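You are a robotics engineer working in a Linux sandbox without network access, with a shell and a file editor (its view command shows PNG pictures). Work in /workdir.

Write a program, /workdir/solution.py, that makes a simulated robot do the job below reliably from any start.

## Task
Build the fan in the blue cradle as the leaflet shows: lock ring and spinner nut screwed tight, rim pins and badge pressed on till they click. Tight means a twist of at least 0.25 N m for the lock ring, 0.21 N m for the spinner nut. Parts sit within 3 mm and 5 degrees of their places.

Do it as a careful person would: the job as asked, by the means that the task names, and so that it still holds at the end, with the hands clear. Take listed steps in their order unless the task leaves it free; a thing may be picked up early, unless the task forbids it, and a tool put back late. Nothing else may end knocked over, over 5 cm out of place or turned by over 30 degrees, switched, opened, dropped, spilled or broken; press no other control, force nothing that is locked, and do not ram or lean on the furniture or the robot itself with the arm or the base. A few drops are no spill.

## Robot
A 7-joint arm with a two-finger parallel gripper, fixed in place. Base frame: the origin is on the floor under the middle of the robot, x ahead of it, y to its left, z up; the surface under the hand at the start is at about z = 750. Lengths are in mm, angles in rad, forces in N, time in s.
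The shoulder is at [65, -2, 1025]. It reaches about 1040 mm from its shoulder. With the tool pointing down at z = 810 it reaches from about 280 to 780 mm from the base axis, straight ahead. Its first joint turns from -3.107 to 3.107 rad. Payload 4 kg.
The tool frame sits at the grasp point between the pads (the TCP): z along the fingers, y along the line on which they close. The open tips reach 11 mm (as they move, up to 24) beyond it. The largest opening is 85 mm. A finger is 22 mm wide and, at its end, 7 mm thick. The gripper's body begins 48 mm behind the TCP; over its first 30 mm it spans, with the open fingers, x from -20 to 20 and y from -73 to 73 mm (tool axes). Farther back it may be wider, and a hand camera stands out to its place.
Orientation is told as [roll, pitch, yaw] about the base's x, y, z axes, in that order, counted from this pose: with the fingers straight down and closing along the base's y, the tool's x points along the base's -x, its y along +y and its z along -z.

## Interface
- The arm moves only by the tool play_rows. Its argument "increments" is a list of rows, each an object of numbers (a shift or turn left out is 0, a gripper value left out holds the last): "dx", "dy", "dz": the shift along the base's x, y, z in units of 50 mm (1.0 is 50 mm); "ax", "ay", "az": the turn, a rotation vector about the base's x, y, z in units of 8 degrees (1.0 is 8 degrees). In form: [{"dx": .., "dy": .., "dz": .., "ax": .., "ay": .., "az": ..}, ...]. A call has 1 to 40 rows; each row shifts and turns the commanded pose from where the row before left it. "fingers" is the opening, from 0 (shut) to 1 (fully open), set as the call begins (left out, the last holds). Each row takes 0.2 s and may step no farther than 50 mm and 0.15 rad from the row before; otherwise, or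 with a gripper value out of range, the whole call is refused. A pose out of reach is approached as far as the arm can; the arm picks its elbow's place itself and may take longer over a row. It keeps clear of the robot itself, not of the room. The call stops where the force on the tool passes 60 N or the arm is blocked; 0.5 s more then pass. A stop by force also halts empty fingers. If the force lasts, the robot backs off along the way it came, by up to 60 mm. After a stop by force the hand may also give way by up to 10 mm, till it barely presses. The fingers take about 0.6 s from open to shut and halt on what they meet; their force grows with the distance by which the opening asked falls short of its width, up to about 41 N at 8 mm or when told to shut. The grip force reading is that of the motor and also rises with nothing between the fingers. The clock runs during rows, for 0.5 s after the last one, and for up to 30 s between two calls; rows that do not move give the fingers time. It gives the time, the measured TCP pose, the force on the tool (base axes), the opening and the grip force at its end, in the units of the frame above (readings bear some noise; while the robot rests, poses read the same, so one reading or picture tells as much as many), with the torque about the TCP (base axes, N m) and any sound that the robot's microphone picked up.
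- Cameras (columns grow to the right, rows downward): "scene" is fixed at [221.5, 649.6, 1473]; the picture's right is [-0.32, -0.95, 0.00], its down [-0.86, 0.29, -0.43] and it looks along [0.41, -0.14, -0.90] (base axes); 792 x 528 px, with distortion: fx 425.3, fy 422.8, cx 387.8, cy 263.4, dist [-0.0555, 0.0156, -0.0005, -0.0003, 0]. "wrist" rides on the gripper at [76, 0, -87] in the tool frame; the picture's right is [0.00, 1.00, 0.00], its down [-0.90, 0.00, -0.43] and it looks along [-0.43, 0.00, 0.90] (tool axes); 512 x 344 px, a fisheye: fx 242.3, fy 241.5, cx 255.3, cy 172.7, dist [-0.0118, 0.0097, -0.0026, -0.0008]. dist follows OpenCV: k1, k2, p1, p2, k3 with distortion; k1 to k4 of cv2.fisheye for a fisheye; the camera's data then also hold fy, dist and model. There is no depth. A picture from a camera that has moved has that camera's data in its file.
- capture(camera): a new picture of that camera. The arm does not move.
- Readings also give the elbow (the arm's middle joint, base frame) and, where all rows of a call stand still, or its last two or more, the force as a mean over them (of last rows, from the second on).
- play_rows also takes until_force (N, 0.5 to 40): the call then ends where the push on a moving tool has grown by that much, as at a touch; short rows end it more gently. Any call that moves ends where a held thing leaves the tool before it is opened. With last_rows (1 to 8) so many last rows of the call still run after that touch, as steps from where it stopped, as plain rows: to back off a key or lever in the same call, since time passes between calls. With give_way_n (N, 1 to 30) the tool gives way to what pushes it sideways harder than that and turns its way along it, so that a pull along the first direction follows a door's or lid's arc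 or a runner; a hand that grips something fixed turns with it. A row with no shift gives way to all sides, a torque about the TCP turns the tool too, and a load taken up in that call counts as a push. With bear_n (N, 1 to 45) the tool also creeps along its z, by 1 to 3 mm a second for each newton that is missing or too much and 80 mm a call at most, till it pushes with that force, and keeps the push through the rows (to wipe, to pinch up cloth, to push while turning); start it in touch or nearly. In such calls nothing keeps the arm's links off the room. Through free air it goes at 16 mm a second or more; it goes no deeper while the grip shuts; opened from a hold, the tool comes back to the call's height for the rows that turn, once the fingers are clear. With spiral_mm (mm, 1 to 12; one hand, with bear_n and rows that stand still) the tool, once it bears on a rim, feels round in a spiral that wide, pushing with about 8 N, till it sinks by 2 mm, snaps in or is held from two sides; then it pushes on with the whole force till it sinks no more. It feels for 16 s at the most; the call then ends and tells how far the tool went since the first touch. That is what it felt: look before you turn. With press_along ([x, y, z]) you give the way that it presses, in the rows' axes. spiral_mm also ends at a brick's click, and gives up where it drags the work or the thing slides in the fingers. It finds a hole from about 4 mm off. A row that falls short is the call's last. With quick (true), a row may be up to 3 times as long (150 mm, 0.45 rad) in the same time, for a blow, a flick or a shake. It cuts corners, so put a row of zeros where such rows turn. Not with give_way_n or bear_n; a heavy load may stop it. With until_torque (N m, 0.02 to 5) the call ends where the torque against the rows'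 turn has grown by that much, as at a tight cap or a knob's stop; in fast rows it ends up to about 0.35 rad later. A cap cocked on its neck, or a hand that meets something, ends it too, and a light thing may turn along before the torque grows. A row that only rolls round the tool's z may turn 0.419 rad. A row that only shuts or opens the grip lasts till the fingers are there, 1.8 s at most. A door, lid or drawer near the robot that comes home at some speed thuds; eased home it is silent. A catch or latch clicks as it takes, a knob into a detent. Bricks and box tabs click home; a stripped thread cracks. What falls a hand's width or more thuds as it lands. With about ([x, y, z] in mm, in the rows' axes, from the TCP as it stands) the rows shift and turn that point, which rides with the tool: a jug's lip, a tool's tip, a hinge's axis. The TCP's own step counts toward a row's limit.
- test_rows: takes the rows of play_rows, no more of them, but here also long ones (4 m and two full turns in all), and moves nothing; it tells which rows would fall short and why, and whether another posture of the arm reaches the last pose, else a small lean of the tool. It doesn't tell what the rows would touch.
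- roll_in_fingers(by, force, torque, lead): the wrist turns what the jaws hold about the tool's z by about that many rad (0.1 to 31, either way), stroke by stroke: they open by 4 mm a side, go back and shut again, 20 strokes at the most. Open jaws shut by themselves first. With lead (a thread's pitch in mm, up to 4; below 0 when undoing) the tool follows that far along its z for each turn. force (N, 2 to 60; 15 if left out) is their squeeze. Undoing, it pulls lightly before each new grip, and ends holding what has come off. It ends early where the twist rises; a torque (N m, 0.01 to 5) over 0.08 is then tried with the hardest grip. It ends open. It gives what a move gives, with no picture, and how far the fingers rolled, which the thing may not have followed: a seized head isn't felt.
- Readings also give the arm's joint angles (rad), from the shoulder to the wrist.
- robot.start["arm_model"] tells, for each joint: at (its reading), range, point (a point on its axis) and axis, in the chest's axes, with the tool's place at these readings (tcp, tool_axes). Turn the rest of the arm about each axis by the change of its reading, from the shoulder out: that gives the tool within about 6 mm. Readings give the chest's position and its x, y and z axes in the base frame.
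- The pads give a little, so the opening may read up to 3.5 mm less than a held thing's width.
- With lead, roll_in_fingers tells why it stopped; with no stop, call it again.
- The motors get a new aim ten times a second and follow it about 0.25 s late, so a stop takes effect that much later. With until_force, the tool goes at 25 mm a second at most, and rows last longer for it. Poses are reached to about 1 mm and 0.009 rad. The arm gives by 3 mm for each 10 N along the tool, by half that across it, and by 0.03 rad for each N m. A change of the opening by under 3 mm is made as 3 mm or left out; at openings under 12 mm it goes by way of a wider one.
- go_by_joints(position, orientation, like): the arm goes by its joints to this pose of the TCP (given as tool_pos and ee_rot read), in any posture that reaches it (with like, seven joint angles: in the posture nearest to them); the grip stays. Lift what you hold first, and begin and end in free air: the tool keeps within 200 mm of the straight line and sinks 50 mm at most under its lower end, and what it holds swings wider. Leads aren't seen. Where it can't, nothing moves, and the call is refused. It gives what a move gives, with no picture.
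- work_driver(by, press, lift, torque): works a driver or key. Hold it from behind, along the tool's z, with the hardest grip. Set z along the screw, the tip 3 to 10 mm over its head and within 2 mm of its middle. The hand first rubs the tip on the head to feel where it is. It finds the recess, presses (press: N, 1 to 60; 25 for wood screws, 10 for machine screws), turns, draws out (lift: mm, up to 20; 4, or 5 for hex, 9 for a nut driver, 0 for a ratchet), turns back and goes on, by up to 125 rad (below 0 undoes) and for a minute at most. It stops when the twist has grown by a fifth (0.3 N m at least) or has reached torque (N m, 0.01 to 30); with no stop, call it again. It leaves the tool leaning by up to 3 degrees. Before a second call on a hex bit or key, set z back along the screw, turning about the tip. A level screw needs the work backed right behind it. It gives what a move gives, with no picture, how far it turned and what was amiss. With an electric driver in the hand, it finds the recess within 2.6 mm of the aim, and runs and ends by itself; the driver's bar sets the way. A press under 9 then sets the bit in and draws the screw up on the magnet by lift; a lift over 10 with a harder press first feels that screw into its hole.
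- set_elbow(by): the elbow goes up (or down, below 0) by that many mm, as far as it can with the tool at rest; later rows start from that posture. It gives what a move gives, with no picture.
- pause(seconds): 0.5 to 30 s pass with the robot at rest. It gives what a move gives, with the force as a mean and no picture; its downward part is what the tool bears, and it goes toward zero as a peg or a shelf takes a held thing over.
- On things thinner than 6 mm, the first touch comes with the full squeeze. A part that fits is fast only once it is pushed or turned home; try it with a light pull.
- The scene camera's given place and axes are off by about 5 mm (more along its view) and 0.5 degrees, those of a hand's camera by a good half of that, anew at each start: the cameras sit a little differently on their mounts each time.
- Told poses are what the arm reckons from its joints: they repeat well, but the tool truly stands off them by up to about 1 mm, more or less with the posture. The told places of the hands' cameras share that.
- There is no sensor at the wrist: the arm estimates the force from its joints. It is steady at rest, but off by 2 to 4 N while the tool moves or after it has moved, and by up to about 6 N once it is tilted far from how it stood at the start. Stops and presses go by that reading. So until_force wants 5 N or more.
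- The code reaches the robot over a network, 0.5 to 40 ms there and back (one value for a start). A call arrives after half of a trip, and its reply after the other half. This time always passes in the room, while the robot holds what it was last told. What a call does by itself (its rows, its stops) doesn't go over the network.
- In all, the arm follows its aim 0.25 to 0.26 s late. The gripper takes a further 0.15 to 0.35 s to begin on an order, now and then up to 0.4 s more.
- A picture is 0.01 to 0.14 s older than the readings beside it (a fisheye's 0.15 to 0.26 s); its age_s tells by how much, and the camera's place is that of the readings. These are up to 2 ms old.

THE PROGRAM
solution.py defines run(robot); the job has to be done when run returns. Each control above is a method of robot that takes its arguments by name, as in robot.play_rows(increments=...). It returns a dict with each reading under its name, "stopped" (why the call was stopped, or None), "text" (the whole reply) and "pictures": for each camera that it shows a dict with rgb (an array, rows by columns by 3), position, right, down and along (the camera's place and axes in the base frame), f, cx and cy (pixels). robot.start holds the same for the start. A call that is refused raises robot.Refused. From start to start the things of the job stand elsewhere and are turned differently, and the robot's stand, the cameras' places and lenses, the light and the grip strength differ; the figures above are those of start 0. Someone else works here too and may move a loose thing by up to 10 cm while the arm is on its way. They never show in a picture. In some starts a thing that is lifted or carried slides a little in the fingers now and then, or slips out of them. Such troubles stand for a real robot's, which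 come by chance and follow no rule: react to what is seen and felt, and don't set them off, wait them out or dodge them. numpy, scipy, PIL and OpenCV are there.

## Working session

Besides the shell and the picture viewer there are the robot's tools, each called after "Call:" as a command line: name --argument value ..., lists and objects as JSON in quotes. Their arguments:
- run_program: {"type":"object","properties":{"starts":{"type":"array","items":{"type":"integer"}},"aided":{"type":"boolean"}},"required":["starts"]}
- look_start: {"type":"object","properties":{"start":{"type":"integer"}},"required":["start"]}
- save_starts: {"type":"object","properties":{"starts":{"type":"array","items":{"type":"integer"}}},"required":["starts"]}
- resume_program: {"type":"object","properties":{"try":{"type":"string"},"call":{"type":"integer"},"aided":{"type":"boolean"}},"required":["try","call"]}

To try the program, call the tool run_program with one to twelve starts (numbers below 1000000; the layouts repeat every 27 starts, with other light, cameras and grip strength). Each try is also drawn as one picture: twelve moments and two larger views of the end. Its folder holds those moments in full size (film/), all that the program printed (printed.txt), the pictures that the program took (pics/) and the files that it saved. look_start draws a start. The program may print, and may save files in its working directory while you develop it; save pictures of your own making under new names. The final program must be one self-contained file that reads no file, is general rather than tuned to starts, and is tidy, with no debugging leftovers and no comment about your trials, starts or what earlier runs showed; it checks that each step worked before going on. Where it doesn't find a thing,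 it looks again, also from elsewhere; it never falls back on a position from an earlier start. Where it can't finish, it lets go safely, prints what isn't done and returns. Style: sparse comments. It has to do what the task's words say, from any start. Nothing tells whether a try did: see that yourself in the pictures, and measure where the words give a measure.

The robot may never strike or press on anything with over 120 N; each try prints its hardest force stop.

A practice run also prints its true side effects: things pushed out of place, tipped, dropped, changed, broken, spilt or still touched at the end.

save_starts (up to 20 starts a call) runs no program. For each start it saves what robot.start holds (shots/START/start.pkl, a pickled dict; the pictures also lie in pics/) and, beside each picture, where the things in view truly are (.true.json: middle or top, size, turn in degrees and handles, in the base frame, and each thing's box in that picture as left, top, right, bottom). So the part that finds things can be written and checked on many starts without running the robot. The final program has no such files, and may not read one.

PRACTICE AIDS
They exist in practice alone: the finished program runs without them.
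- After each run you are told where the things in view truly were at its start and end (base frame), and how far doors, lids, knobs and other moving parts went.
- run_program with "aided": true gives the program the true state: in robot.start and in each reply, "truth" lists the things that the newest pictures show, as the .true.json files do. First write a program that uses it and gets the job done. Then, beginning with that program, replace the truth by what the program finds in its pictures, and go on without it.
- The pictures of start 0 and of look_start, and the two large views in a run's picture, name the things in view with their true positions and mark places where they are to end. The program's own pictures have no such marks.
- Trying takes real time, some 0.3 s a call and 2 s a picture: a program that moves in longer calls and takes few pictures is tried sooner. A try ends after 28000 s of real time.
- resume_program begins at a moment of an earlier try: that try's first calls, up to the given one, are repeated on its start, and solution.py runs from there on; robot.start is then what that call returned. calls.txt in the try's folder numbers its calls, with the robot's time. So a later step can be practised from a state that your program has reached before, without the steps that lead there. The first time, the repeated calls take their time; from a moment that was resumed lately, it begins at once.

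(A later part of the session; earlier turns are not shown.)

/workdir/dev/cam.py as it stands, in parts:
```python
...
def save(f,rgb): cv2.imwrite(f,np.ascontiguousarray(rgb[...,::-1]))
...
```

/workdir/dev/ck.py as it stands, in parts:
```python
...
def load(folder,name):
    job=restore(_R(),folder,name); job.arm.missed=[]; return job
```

```bash
cd /workdir && cmp solution.py runs/081_start169/solution.py && echo same && python - <<'E'
from PIL import Image, ImageDraw
import glob,os
im=Image.new('RGB',(6*256,6*172)); d=ImageDraw.Draw(im)
for i,f in enumerate(sorted(glob.glob('runs/081_*'))):
    calls=[l.split() for l in open(f+'/calls.txt')]
    rolls=[int(c[0]) for c in calls if c[-1]=='roll_in_fingers']
    pics=sorted((int(os.path.basename(p).split('_')[0]),p) for p in glob.glob(f+'/pics/*_wrist.png'))
    split=max(range(1,len(rolls)),key=lambda k:rolls[k]-rolls[k-1])
    print(f[-3:],len(pics),pics[0][0],rolls, [n for n,_ in pics if rolls[split-1]<n<rolls[split]], [n for n,_ in pics if n>rolls[-1]][:3], pics[-1][0])
E
```

```text
same
158 95 0 [360, 362, 364, 454, 456, 458] [365, 372, 384, 388, 392, 400, 418, 422, 426, 433, 445, 448, 452] [465, 473, 484] 776
159 92 0 [347, 349, 351, 443, 445, 447] [352, 359, 371, 374, 378, 386, 404, 408, 412, 419, 432, 435, 439] [453, 461, 472] 740
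160 92 0 [348, 350, 352, 445, 447, 449] [355, 359, 364, 378, 386, 404, 408, 413, 420, 433, 436, 440] [455, 462, 474] 755
161 102 0 [370, 372, 374, 461, 463, 465] [376, 383, 395, 398, 402, 409, 428, 432, 436, 443, 455, 459] [470, 482, 486] 801
162 100 0 [343, 345, 347, 437, 439, 441] [353, 357, 361, 374, 381, 399, 403, 407, 414, 426, 429, 433] [446, 455, 466] 814
163 121 0 [529, 531, 533, 646, 648, 650] [542, 549, 560, 564, 568, 576, 593, 597, 602, 609, 620, 623, 628, 642] [660, 664, 668] 1003
164 92 0 [337, 339, 341, 430, 432, 434] [346, 357, 360, 366, 374, 392, 396, 400, 407, 419, 423, 427] [439, 447, 458] 758
165 96 0 [345, 347, 349, 450, 452, 454] [355, 366, 370, 375, 382, 401, 404, 408, 415, 427, 430, 434, 447] [455, 466, 470] 765
166 90 0 [311, 313, 315, 445, 447, 449] [321, 333, 336, 341, 348, 366, 370, 379, 392, 399, 421, 424, 428, 442] [450, 462, 465] 774
167 91 0 [333, 335, 337, 440, 442, 444] [344, 355, 358, 363, 370, 388, 392, 396, 403, 416, 419, 423, 436] [456, 459, 463] 751
168 92 0 [328, 330, 332, 432, 434, 436] [337, 350, 353, 358, 365, 383, 387, 391, 398, 419, 422, 426] [441, 448, 460] 758
169 91 0 [319, 321, 323, 421, 423, 425] [328, 340, 343, 348, 356, 374, 378, 382, 396, 403] [427, 431, 438] 755
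```

```bash
cd /workdir && python - <<'E'
from PIL import Image, ImageDraw
import glob,os,json,numpy as np
C={158:(410,467),159:(375,360),160:(551,326),161:(420,340),162:(551,255),163:(446,361),164:(339,396),165:(470,190),166:(410,396),167:(375,361),168:(410,396),169:(481,325)}
S=92; im=Image.new('RGB',(14*S,12*S)); d=ImageDraw.Draw(im)
end=Image.new('RGB',(4*360,3*240))
for i,(s,c) in enumerate(C.items()):
    f=f'runs/081_start{s}'
    rolls=[int(l.split()[0]) for l in open(f+'/calls.txt') if 'roll_in' in l]
    pics=sorted((int(os.path.basename(p).split('_')[0]),p) for p in glob.glob(f+'/pics/*_wrist.png'))
    k=0
    for n,p in pics:
        j=json.load(open(p[:-3]+'json')); v=np.array([*c,855.])-j['position']
        if n<rolls[2]+8 or np.hypot(*v[:2])>170 or k>=14: continue
        l=np.array([j['right'],j['down'],j['along']])@v; th=np.arctan2(np.hypot(*l[:2]),l[2]); u=np.array([j['cx'],j['cy']])+j['f']*th*l[:2]/np.hypot(*l[:2])
        im.paste(Image.open(p).crop((int(u[0]-55),int(u[1]-50),int(u[0]+55),int(u[1]+60))).resize((S,S)),(k*S,i*S)); k+=1
    d.text((2,i*S+2),str(s),fill='yellow')
    end.paste(Image.open(f+'/film.png').crop((660,600,1260,1000)).resize((360,240)),(i%4*360,i//4*240)); ImageDraw.Draw(end).text((i%4*360+3,i//4*240+225),str(s),fill='white')
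im.save('view/stages081.png'); end.save('view/ends081.png')
E
```

```text
(no output)
```

View /workdir/view/stages081.png

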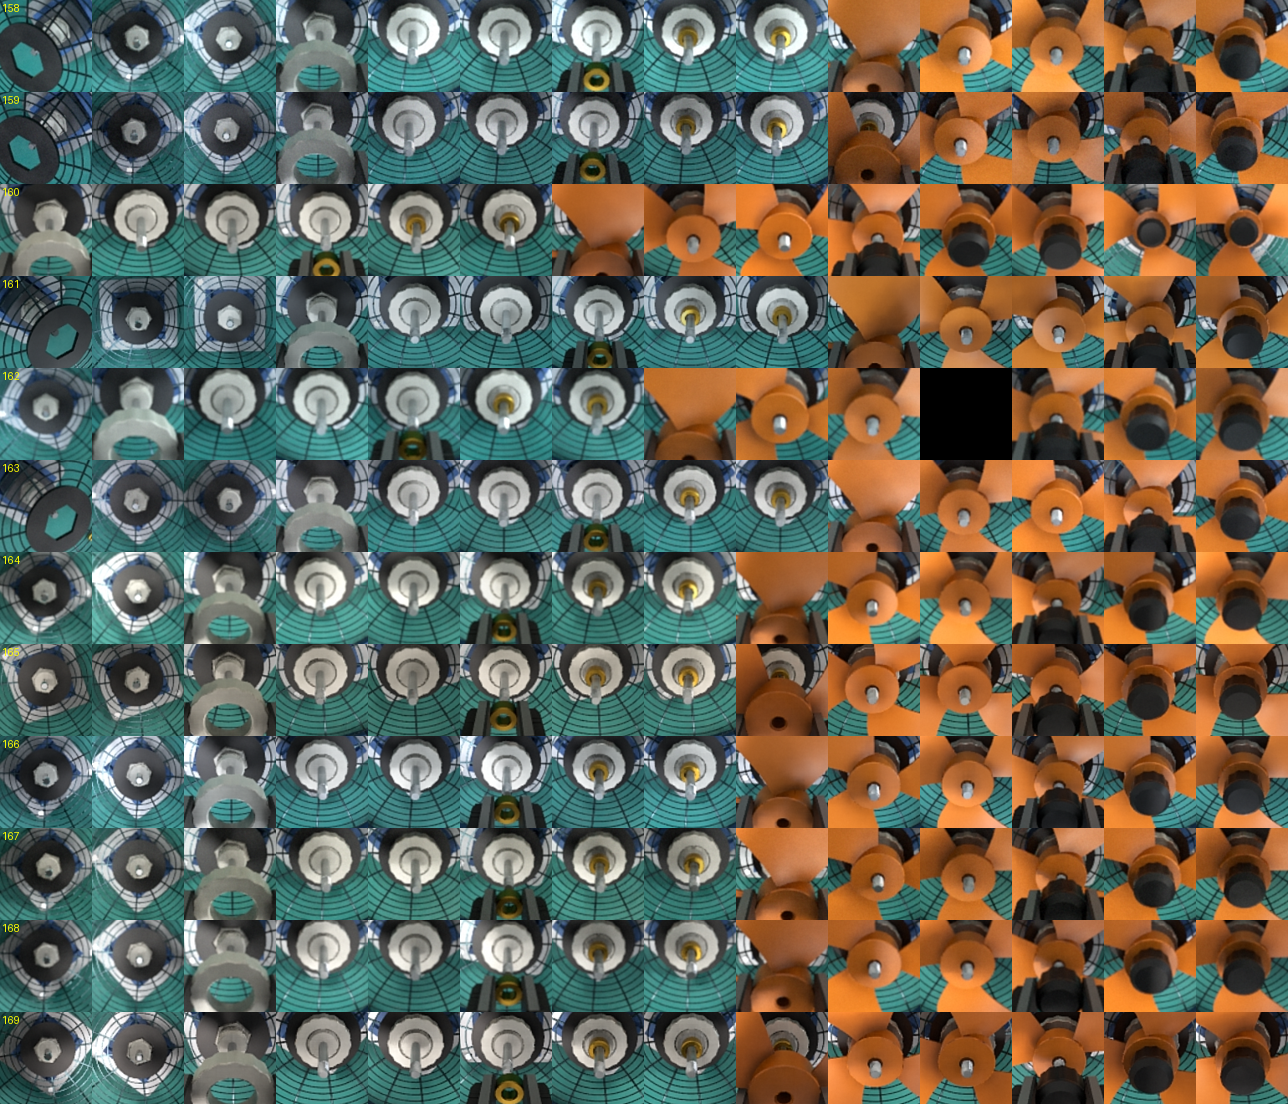

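View /workdir/view/ends081.png

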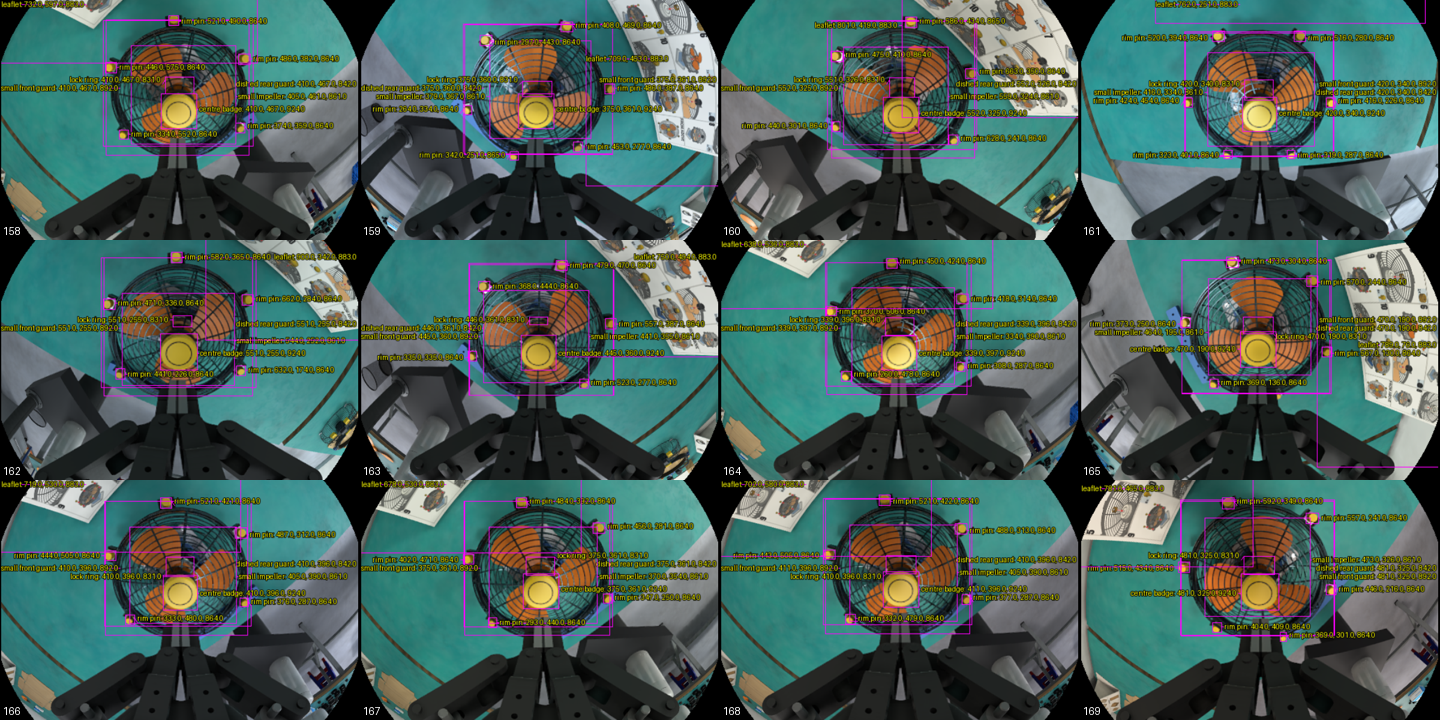

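```bash
cd /workdir && wc -l solution.py && for d in runs/081_*; do cmp -s solution.py $d/solution.py && echo "$d same" || echo "$d DIFFERENT"; done; ls runs/081_start158; ls runs/081_start158/pics | grep png | tail -12; cat runs/081_start158/printed.txt | tail -40
```

```text
1772 solution.py
runs/081_start158 same
runs/081_start159 same
runs/081_start160 same
runs/081_start161 same
runs/081_start162 same
runs/081_start163 same
runs/081_start164 same
runs/081_start165 same
runs/081_start166 same
runs/081_start167 same
runs/081_start168 same
runs/081_start169 same
calls.txt
film
film.png
pics
printed.txt
solution.py
627_wrist.png
635_wrist.png
657_wrist.png
666_wrist.png
690_wrist.png
698_wrist.png
723_wrist.png
730_wrist.png
753_wrist.png
760_wrist.png
772_wrist.png
776_wrist.png
The fan is built.
```

```bash
cd /workdir && for d in runs/081_*; do echo "== $d"; cat $d/printed.txt | tail -15; done; ls runs | tail -15
```

```text
== runs/081_start158
The fan is built.
== runs/081_start159
The fan is built.
== runs/081_start160
The fan is built.
== runs/081_start161
Setback: a move with the badge broke off (stopped in row 3: the held thing left the tool).
The fan is built.
== runs/081_start162
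Setback: a move with the rim pin broke off (stopped in row 19: the held thing left the tool).
The fan is built.
== runs/081_start163
Setback: a move with the rim pin broke off (stopped in row 14: the held thing left the tool).
Setback: a move with the rim pin broke off (stopped in row 23: the held thing left the tool).
Setback: a move with the rear guard broke off (stopped in row 10: the held thing left the tool).
Setback: the front guard was not gripped.
The fan is built.
== runs/081_start164
The fan is built.
== runs/081_start165
The fan is built.
== runs/081_start166
The fan is built.
== runs/081_start167
The fan is built.
== runs/081_start168
The fan is built.
== runs/081_start169
The fan is built.
078_start148
079_start148
080_start148
081_start158
081_start159
081_start160
081_start161
081_start162
081_start163
081_start164
081_start165
081_start166
081_start167
081_start168
081_start169
```

```bash
cd /workdir && python3 -c "
from PIL import Image, ImageDraw
names=['753','760','772','776']
ims=[Image.open(f'runs/081_start158/pics/{n}_wrist.png').convert('RGB').resize((1024,688),Image.LANCZOS) for n in names]
o=Image.new('RGB',(2048,1376))
for i,(n,im) in enumerate(zip(names,ims)):
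    ImageDraw.Draw(im).text((8,8),n,fill=(255,255,0))
    o.paste(im,((i%2)*1024,(i//2)*688))
o.save('view/last158.png')
"; ls runs/081_start158/film; tail -40 runs/081_start158/calls.txt | cut -c1-220; grep -ci click runs/081_start*/calls.txt
```

```text
00_0s.png
01_41s.png
02_94s.png
03_136s.png
04_195s.png
05_279s.png
06_435s.png
07_642s.png
08_835s.png
09_1014s.png
10_1248s.png
11_1405s.png
701 1366.0 s pause
702 1366.0 s capture
703 1366.7 s play_rows
704 1367.9 s play_rows
705 1368.6 s play_rows
706 1370.9 s play_rows
707 1372.5 s play_rows
708 1373.4 s play_rows
709 1374.5 s play_rows
710 1375.6 s play_rows
711 1377.6 s play_rows
712 1378.9 s set_elbow
713 1379.9 s pause
714 1379.9 s capture
715 1383.2 s play_rows
716 1384.2 s pause
717 1384.2 s capture
718 1385.8 s play_rows
719 1386.7 s play_rows
720 1387.7 s play_rows
721 1388.4 s play_rows
722 1389.1 s play_rows
723 1389.8 s play_rows
724 1390.6 s play_rows
725 1391.3 s play_rows
726 1392.0 s play_rows
727 1392.7 s play_rows
728 1393.5 s play_rows
729 1394.2 s play_rows
730 1394.9 s play_rows
731 1395.6 s play_rows
732 1396.3 s play_rows
733 1397.1 s play_rows
734 1397.8 s play_rows
735 1398.5 s play_rows
736 1399.2 s play_rows
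737 1400.0 s play_rows
738 1401.5 s play_rows
739 1402.4 s play_rows
740 1404.5 s play_rows
runs/081_start158/calls.txt:0
runs/081_start159/calls.txt:0
runs/081_start160/calls.txt:0
runs/081_start161/calls.txt:0
runs/081_start162/calls.txt:0
runs/081_start163/calls.txt:0
runs/081_start164/calls.txt:0
runs/081_start165/calls.txt:0
runs/081_start166/calls.txt:0
runs/081_start167/calls.txt:0
runs/081_start168/calls.txt:0
runs/081_start169/calls.txt:0
```

View /workdir/view/last158.png

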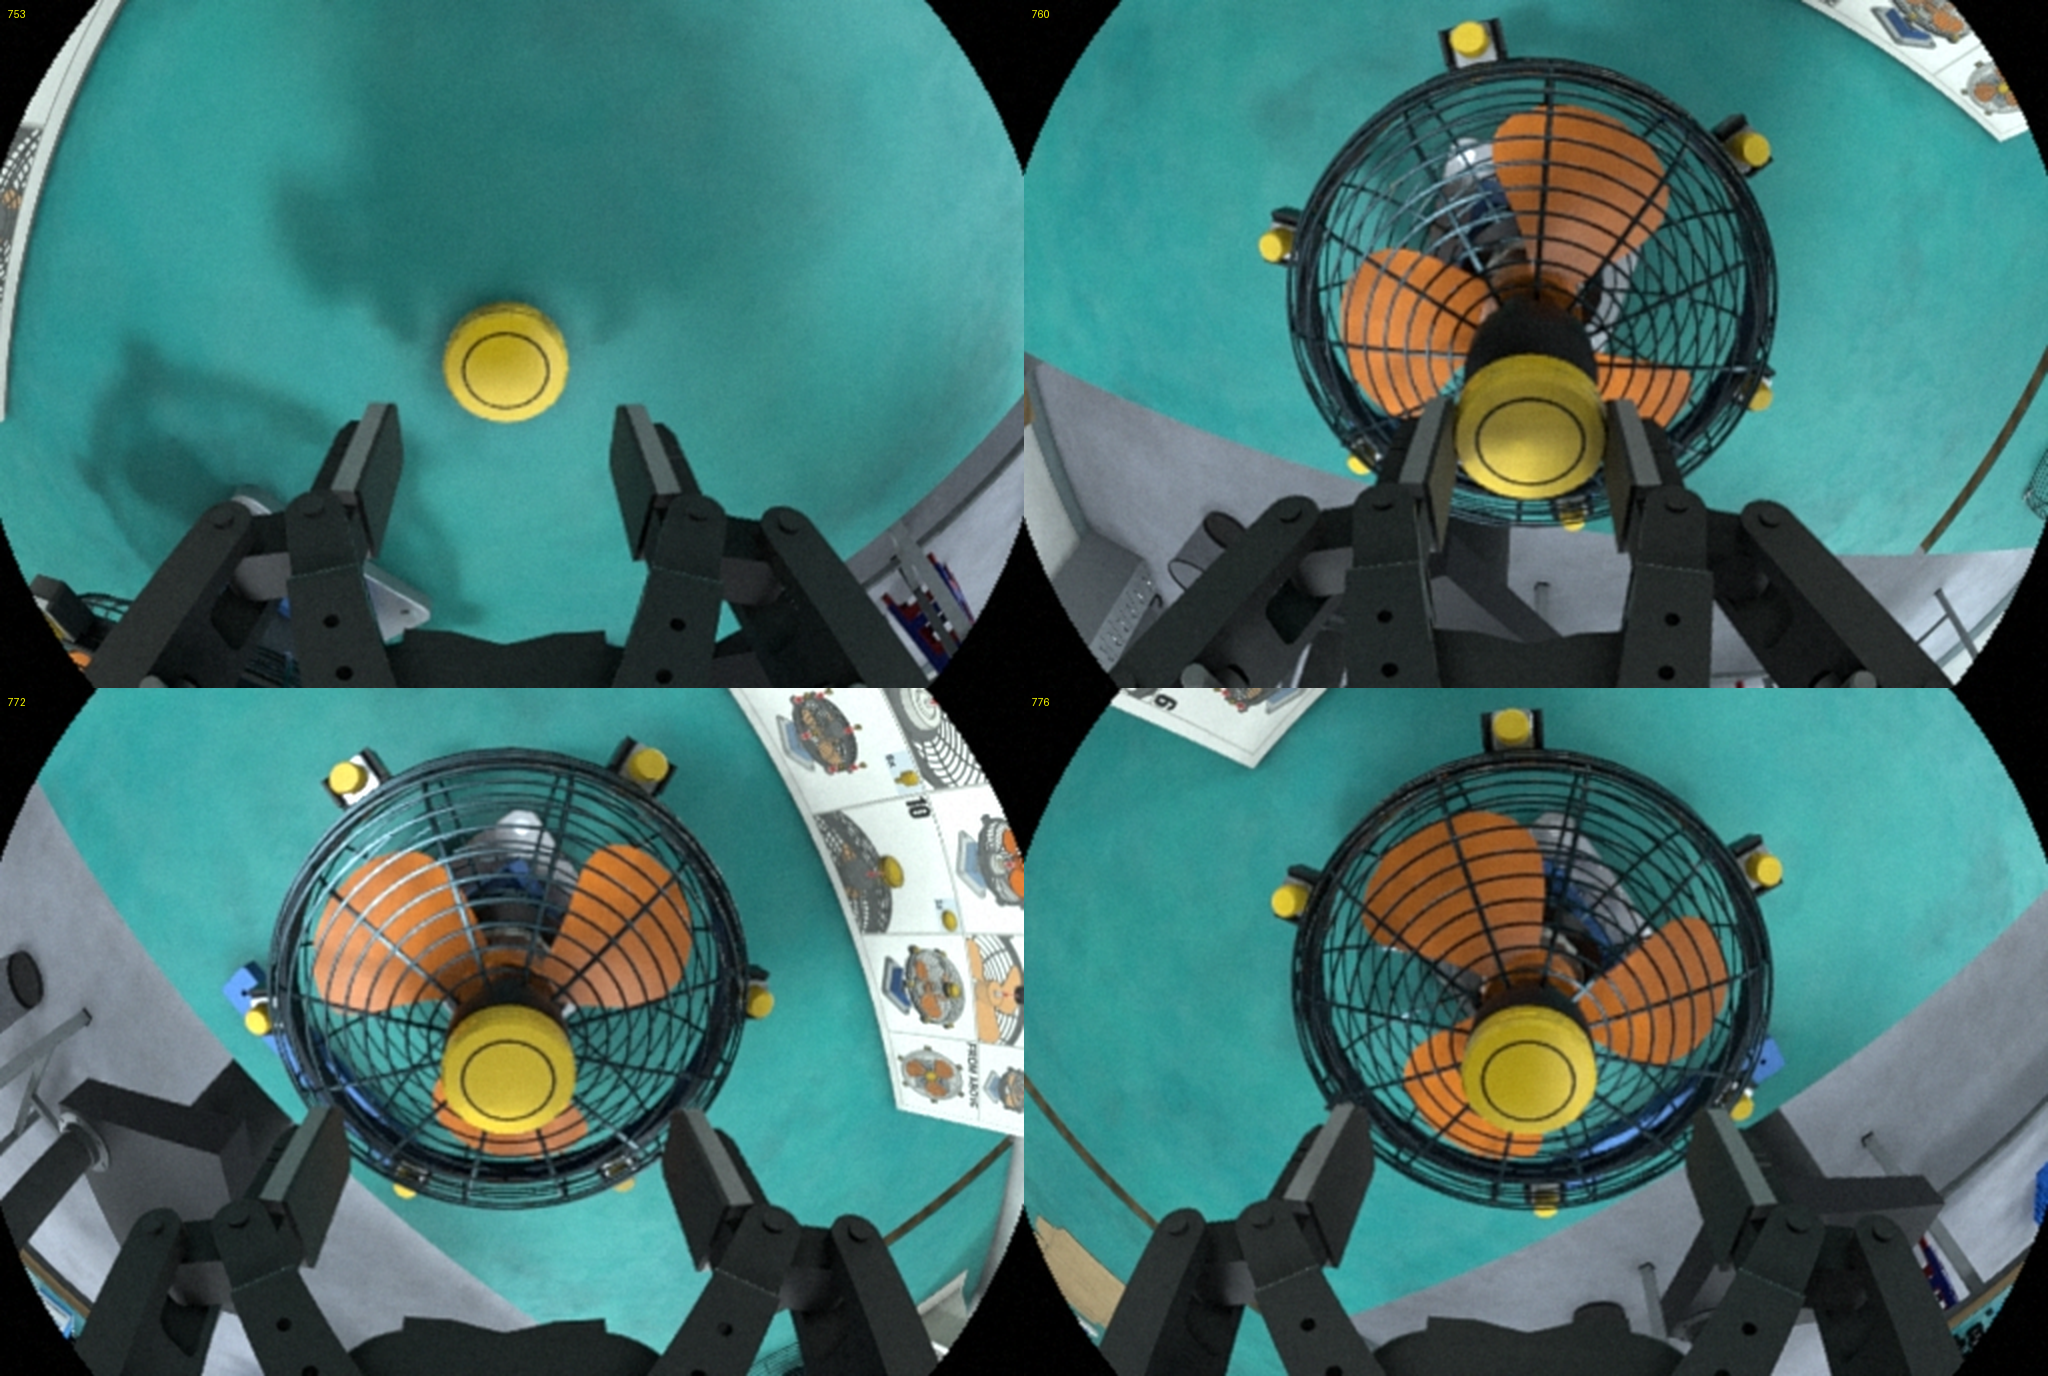

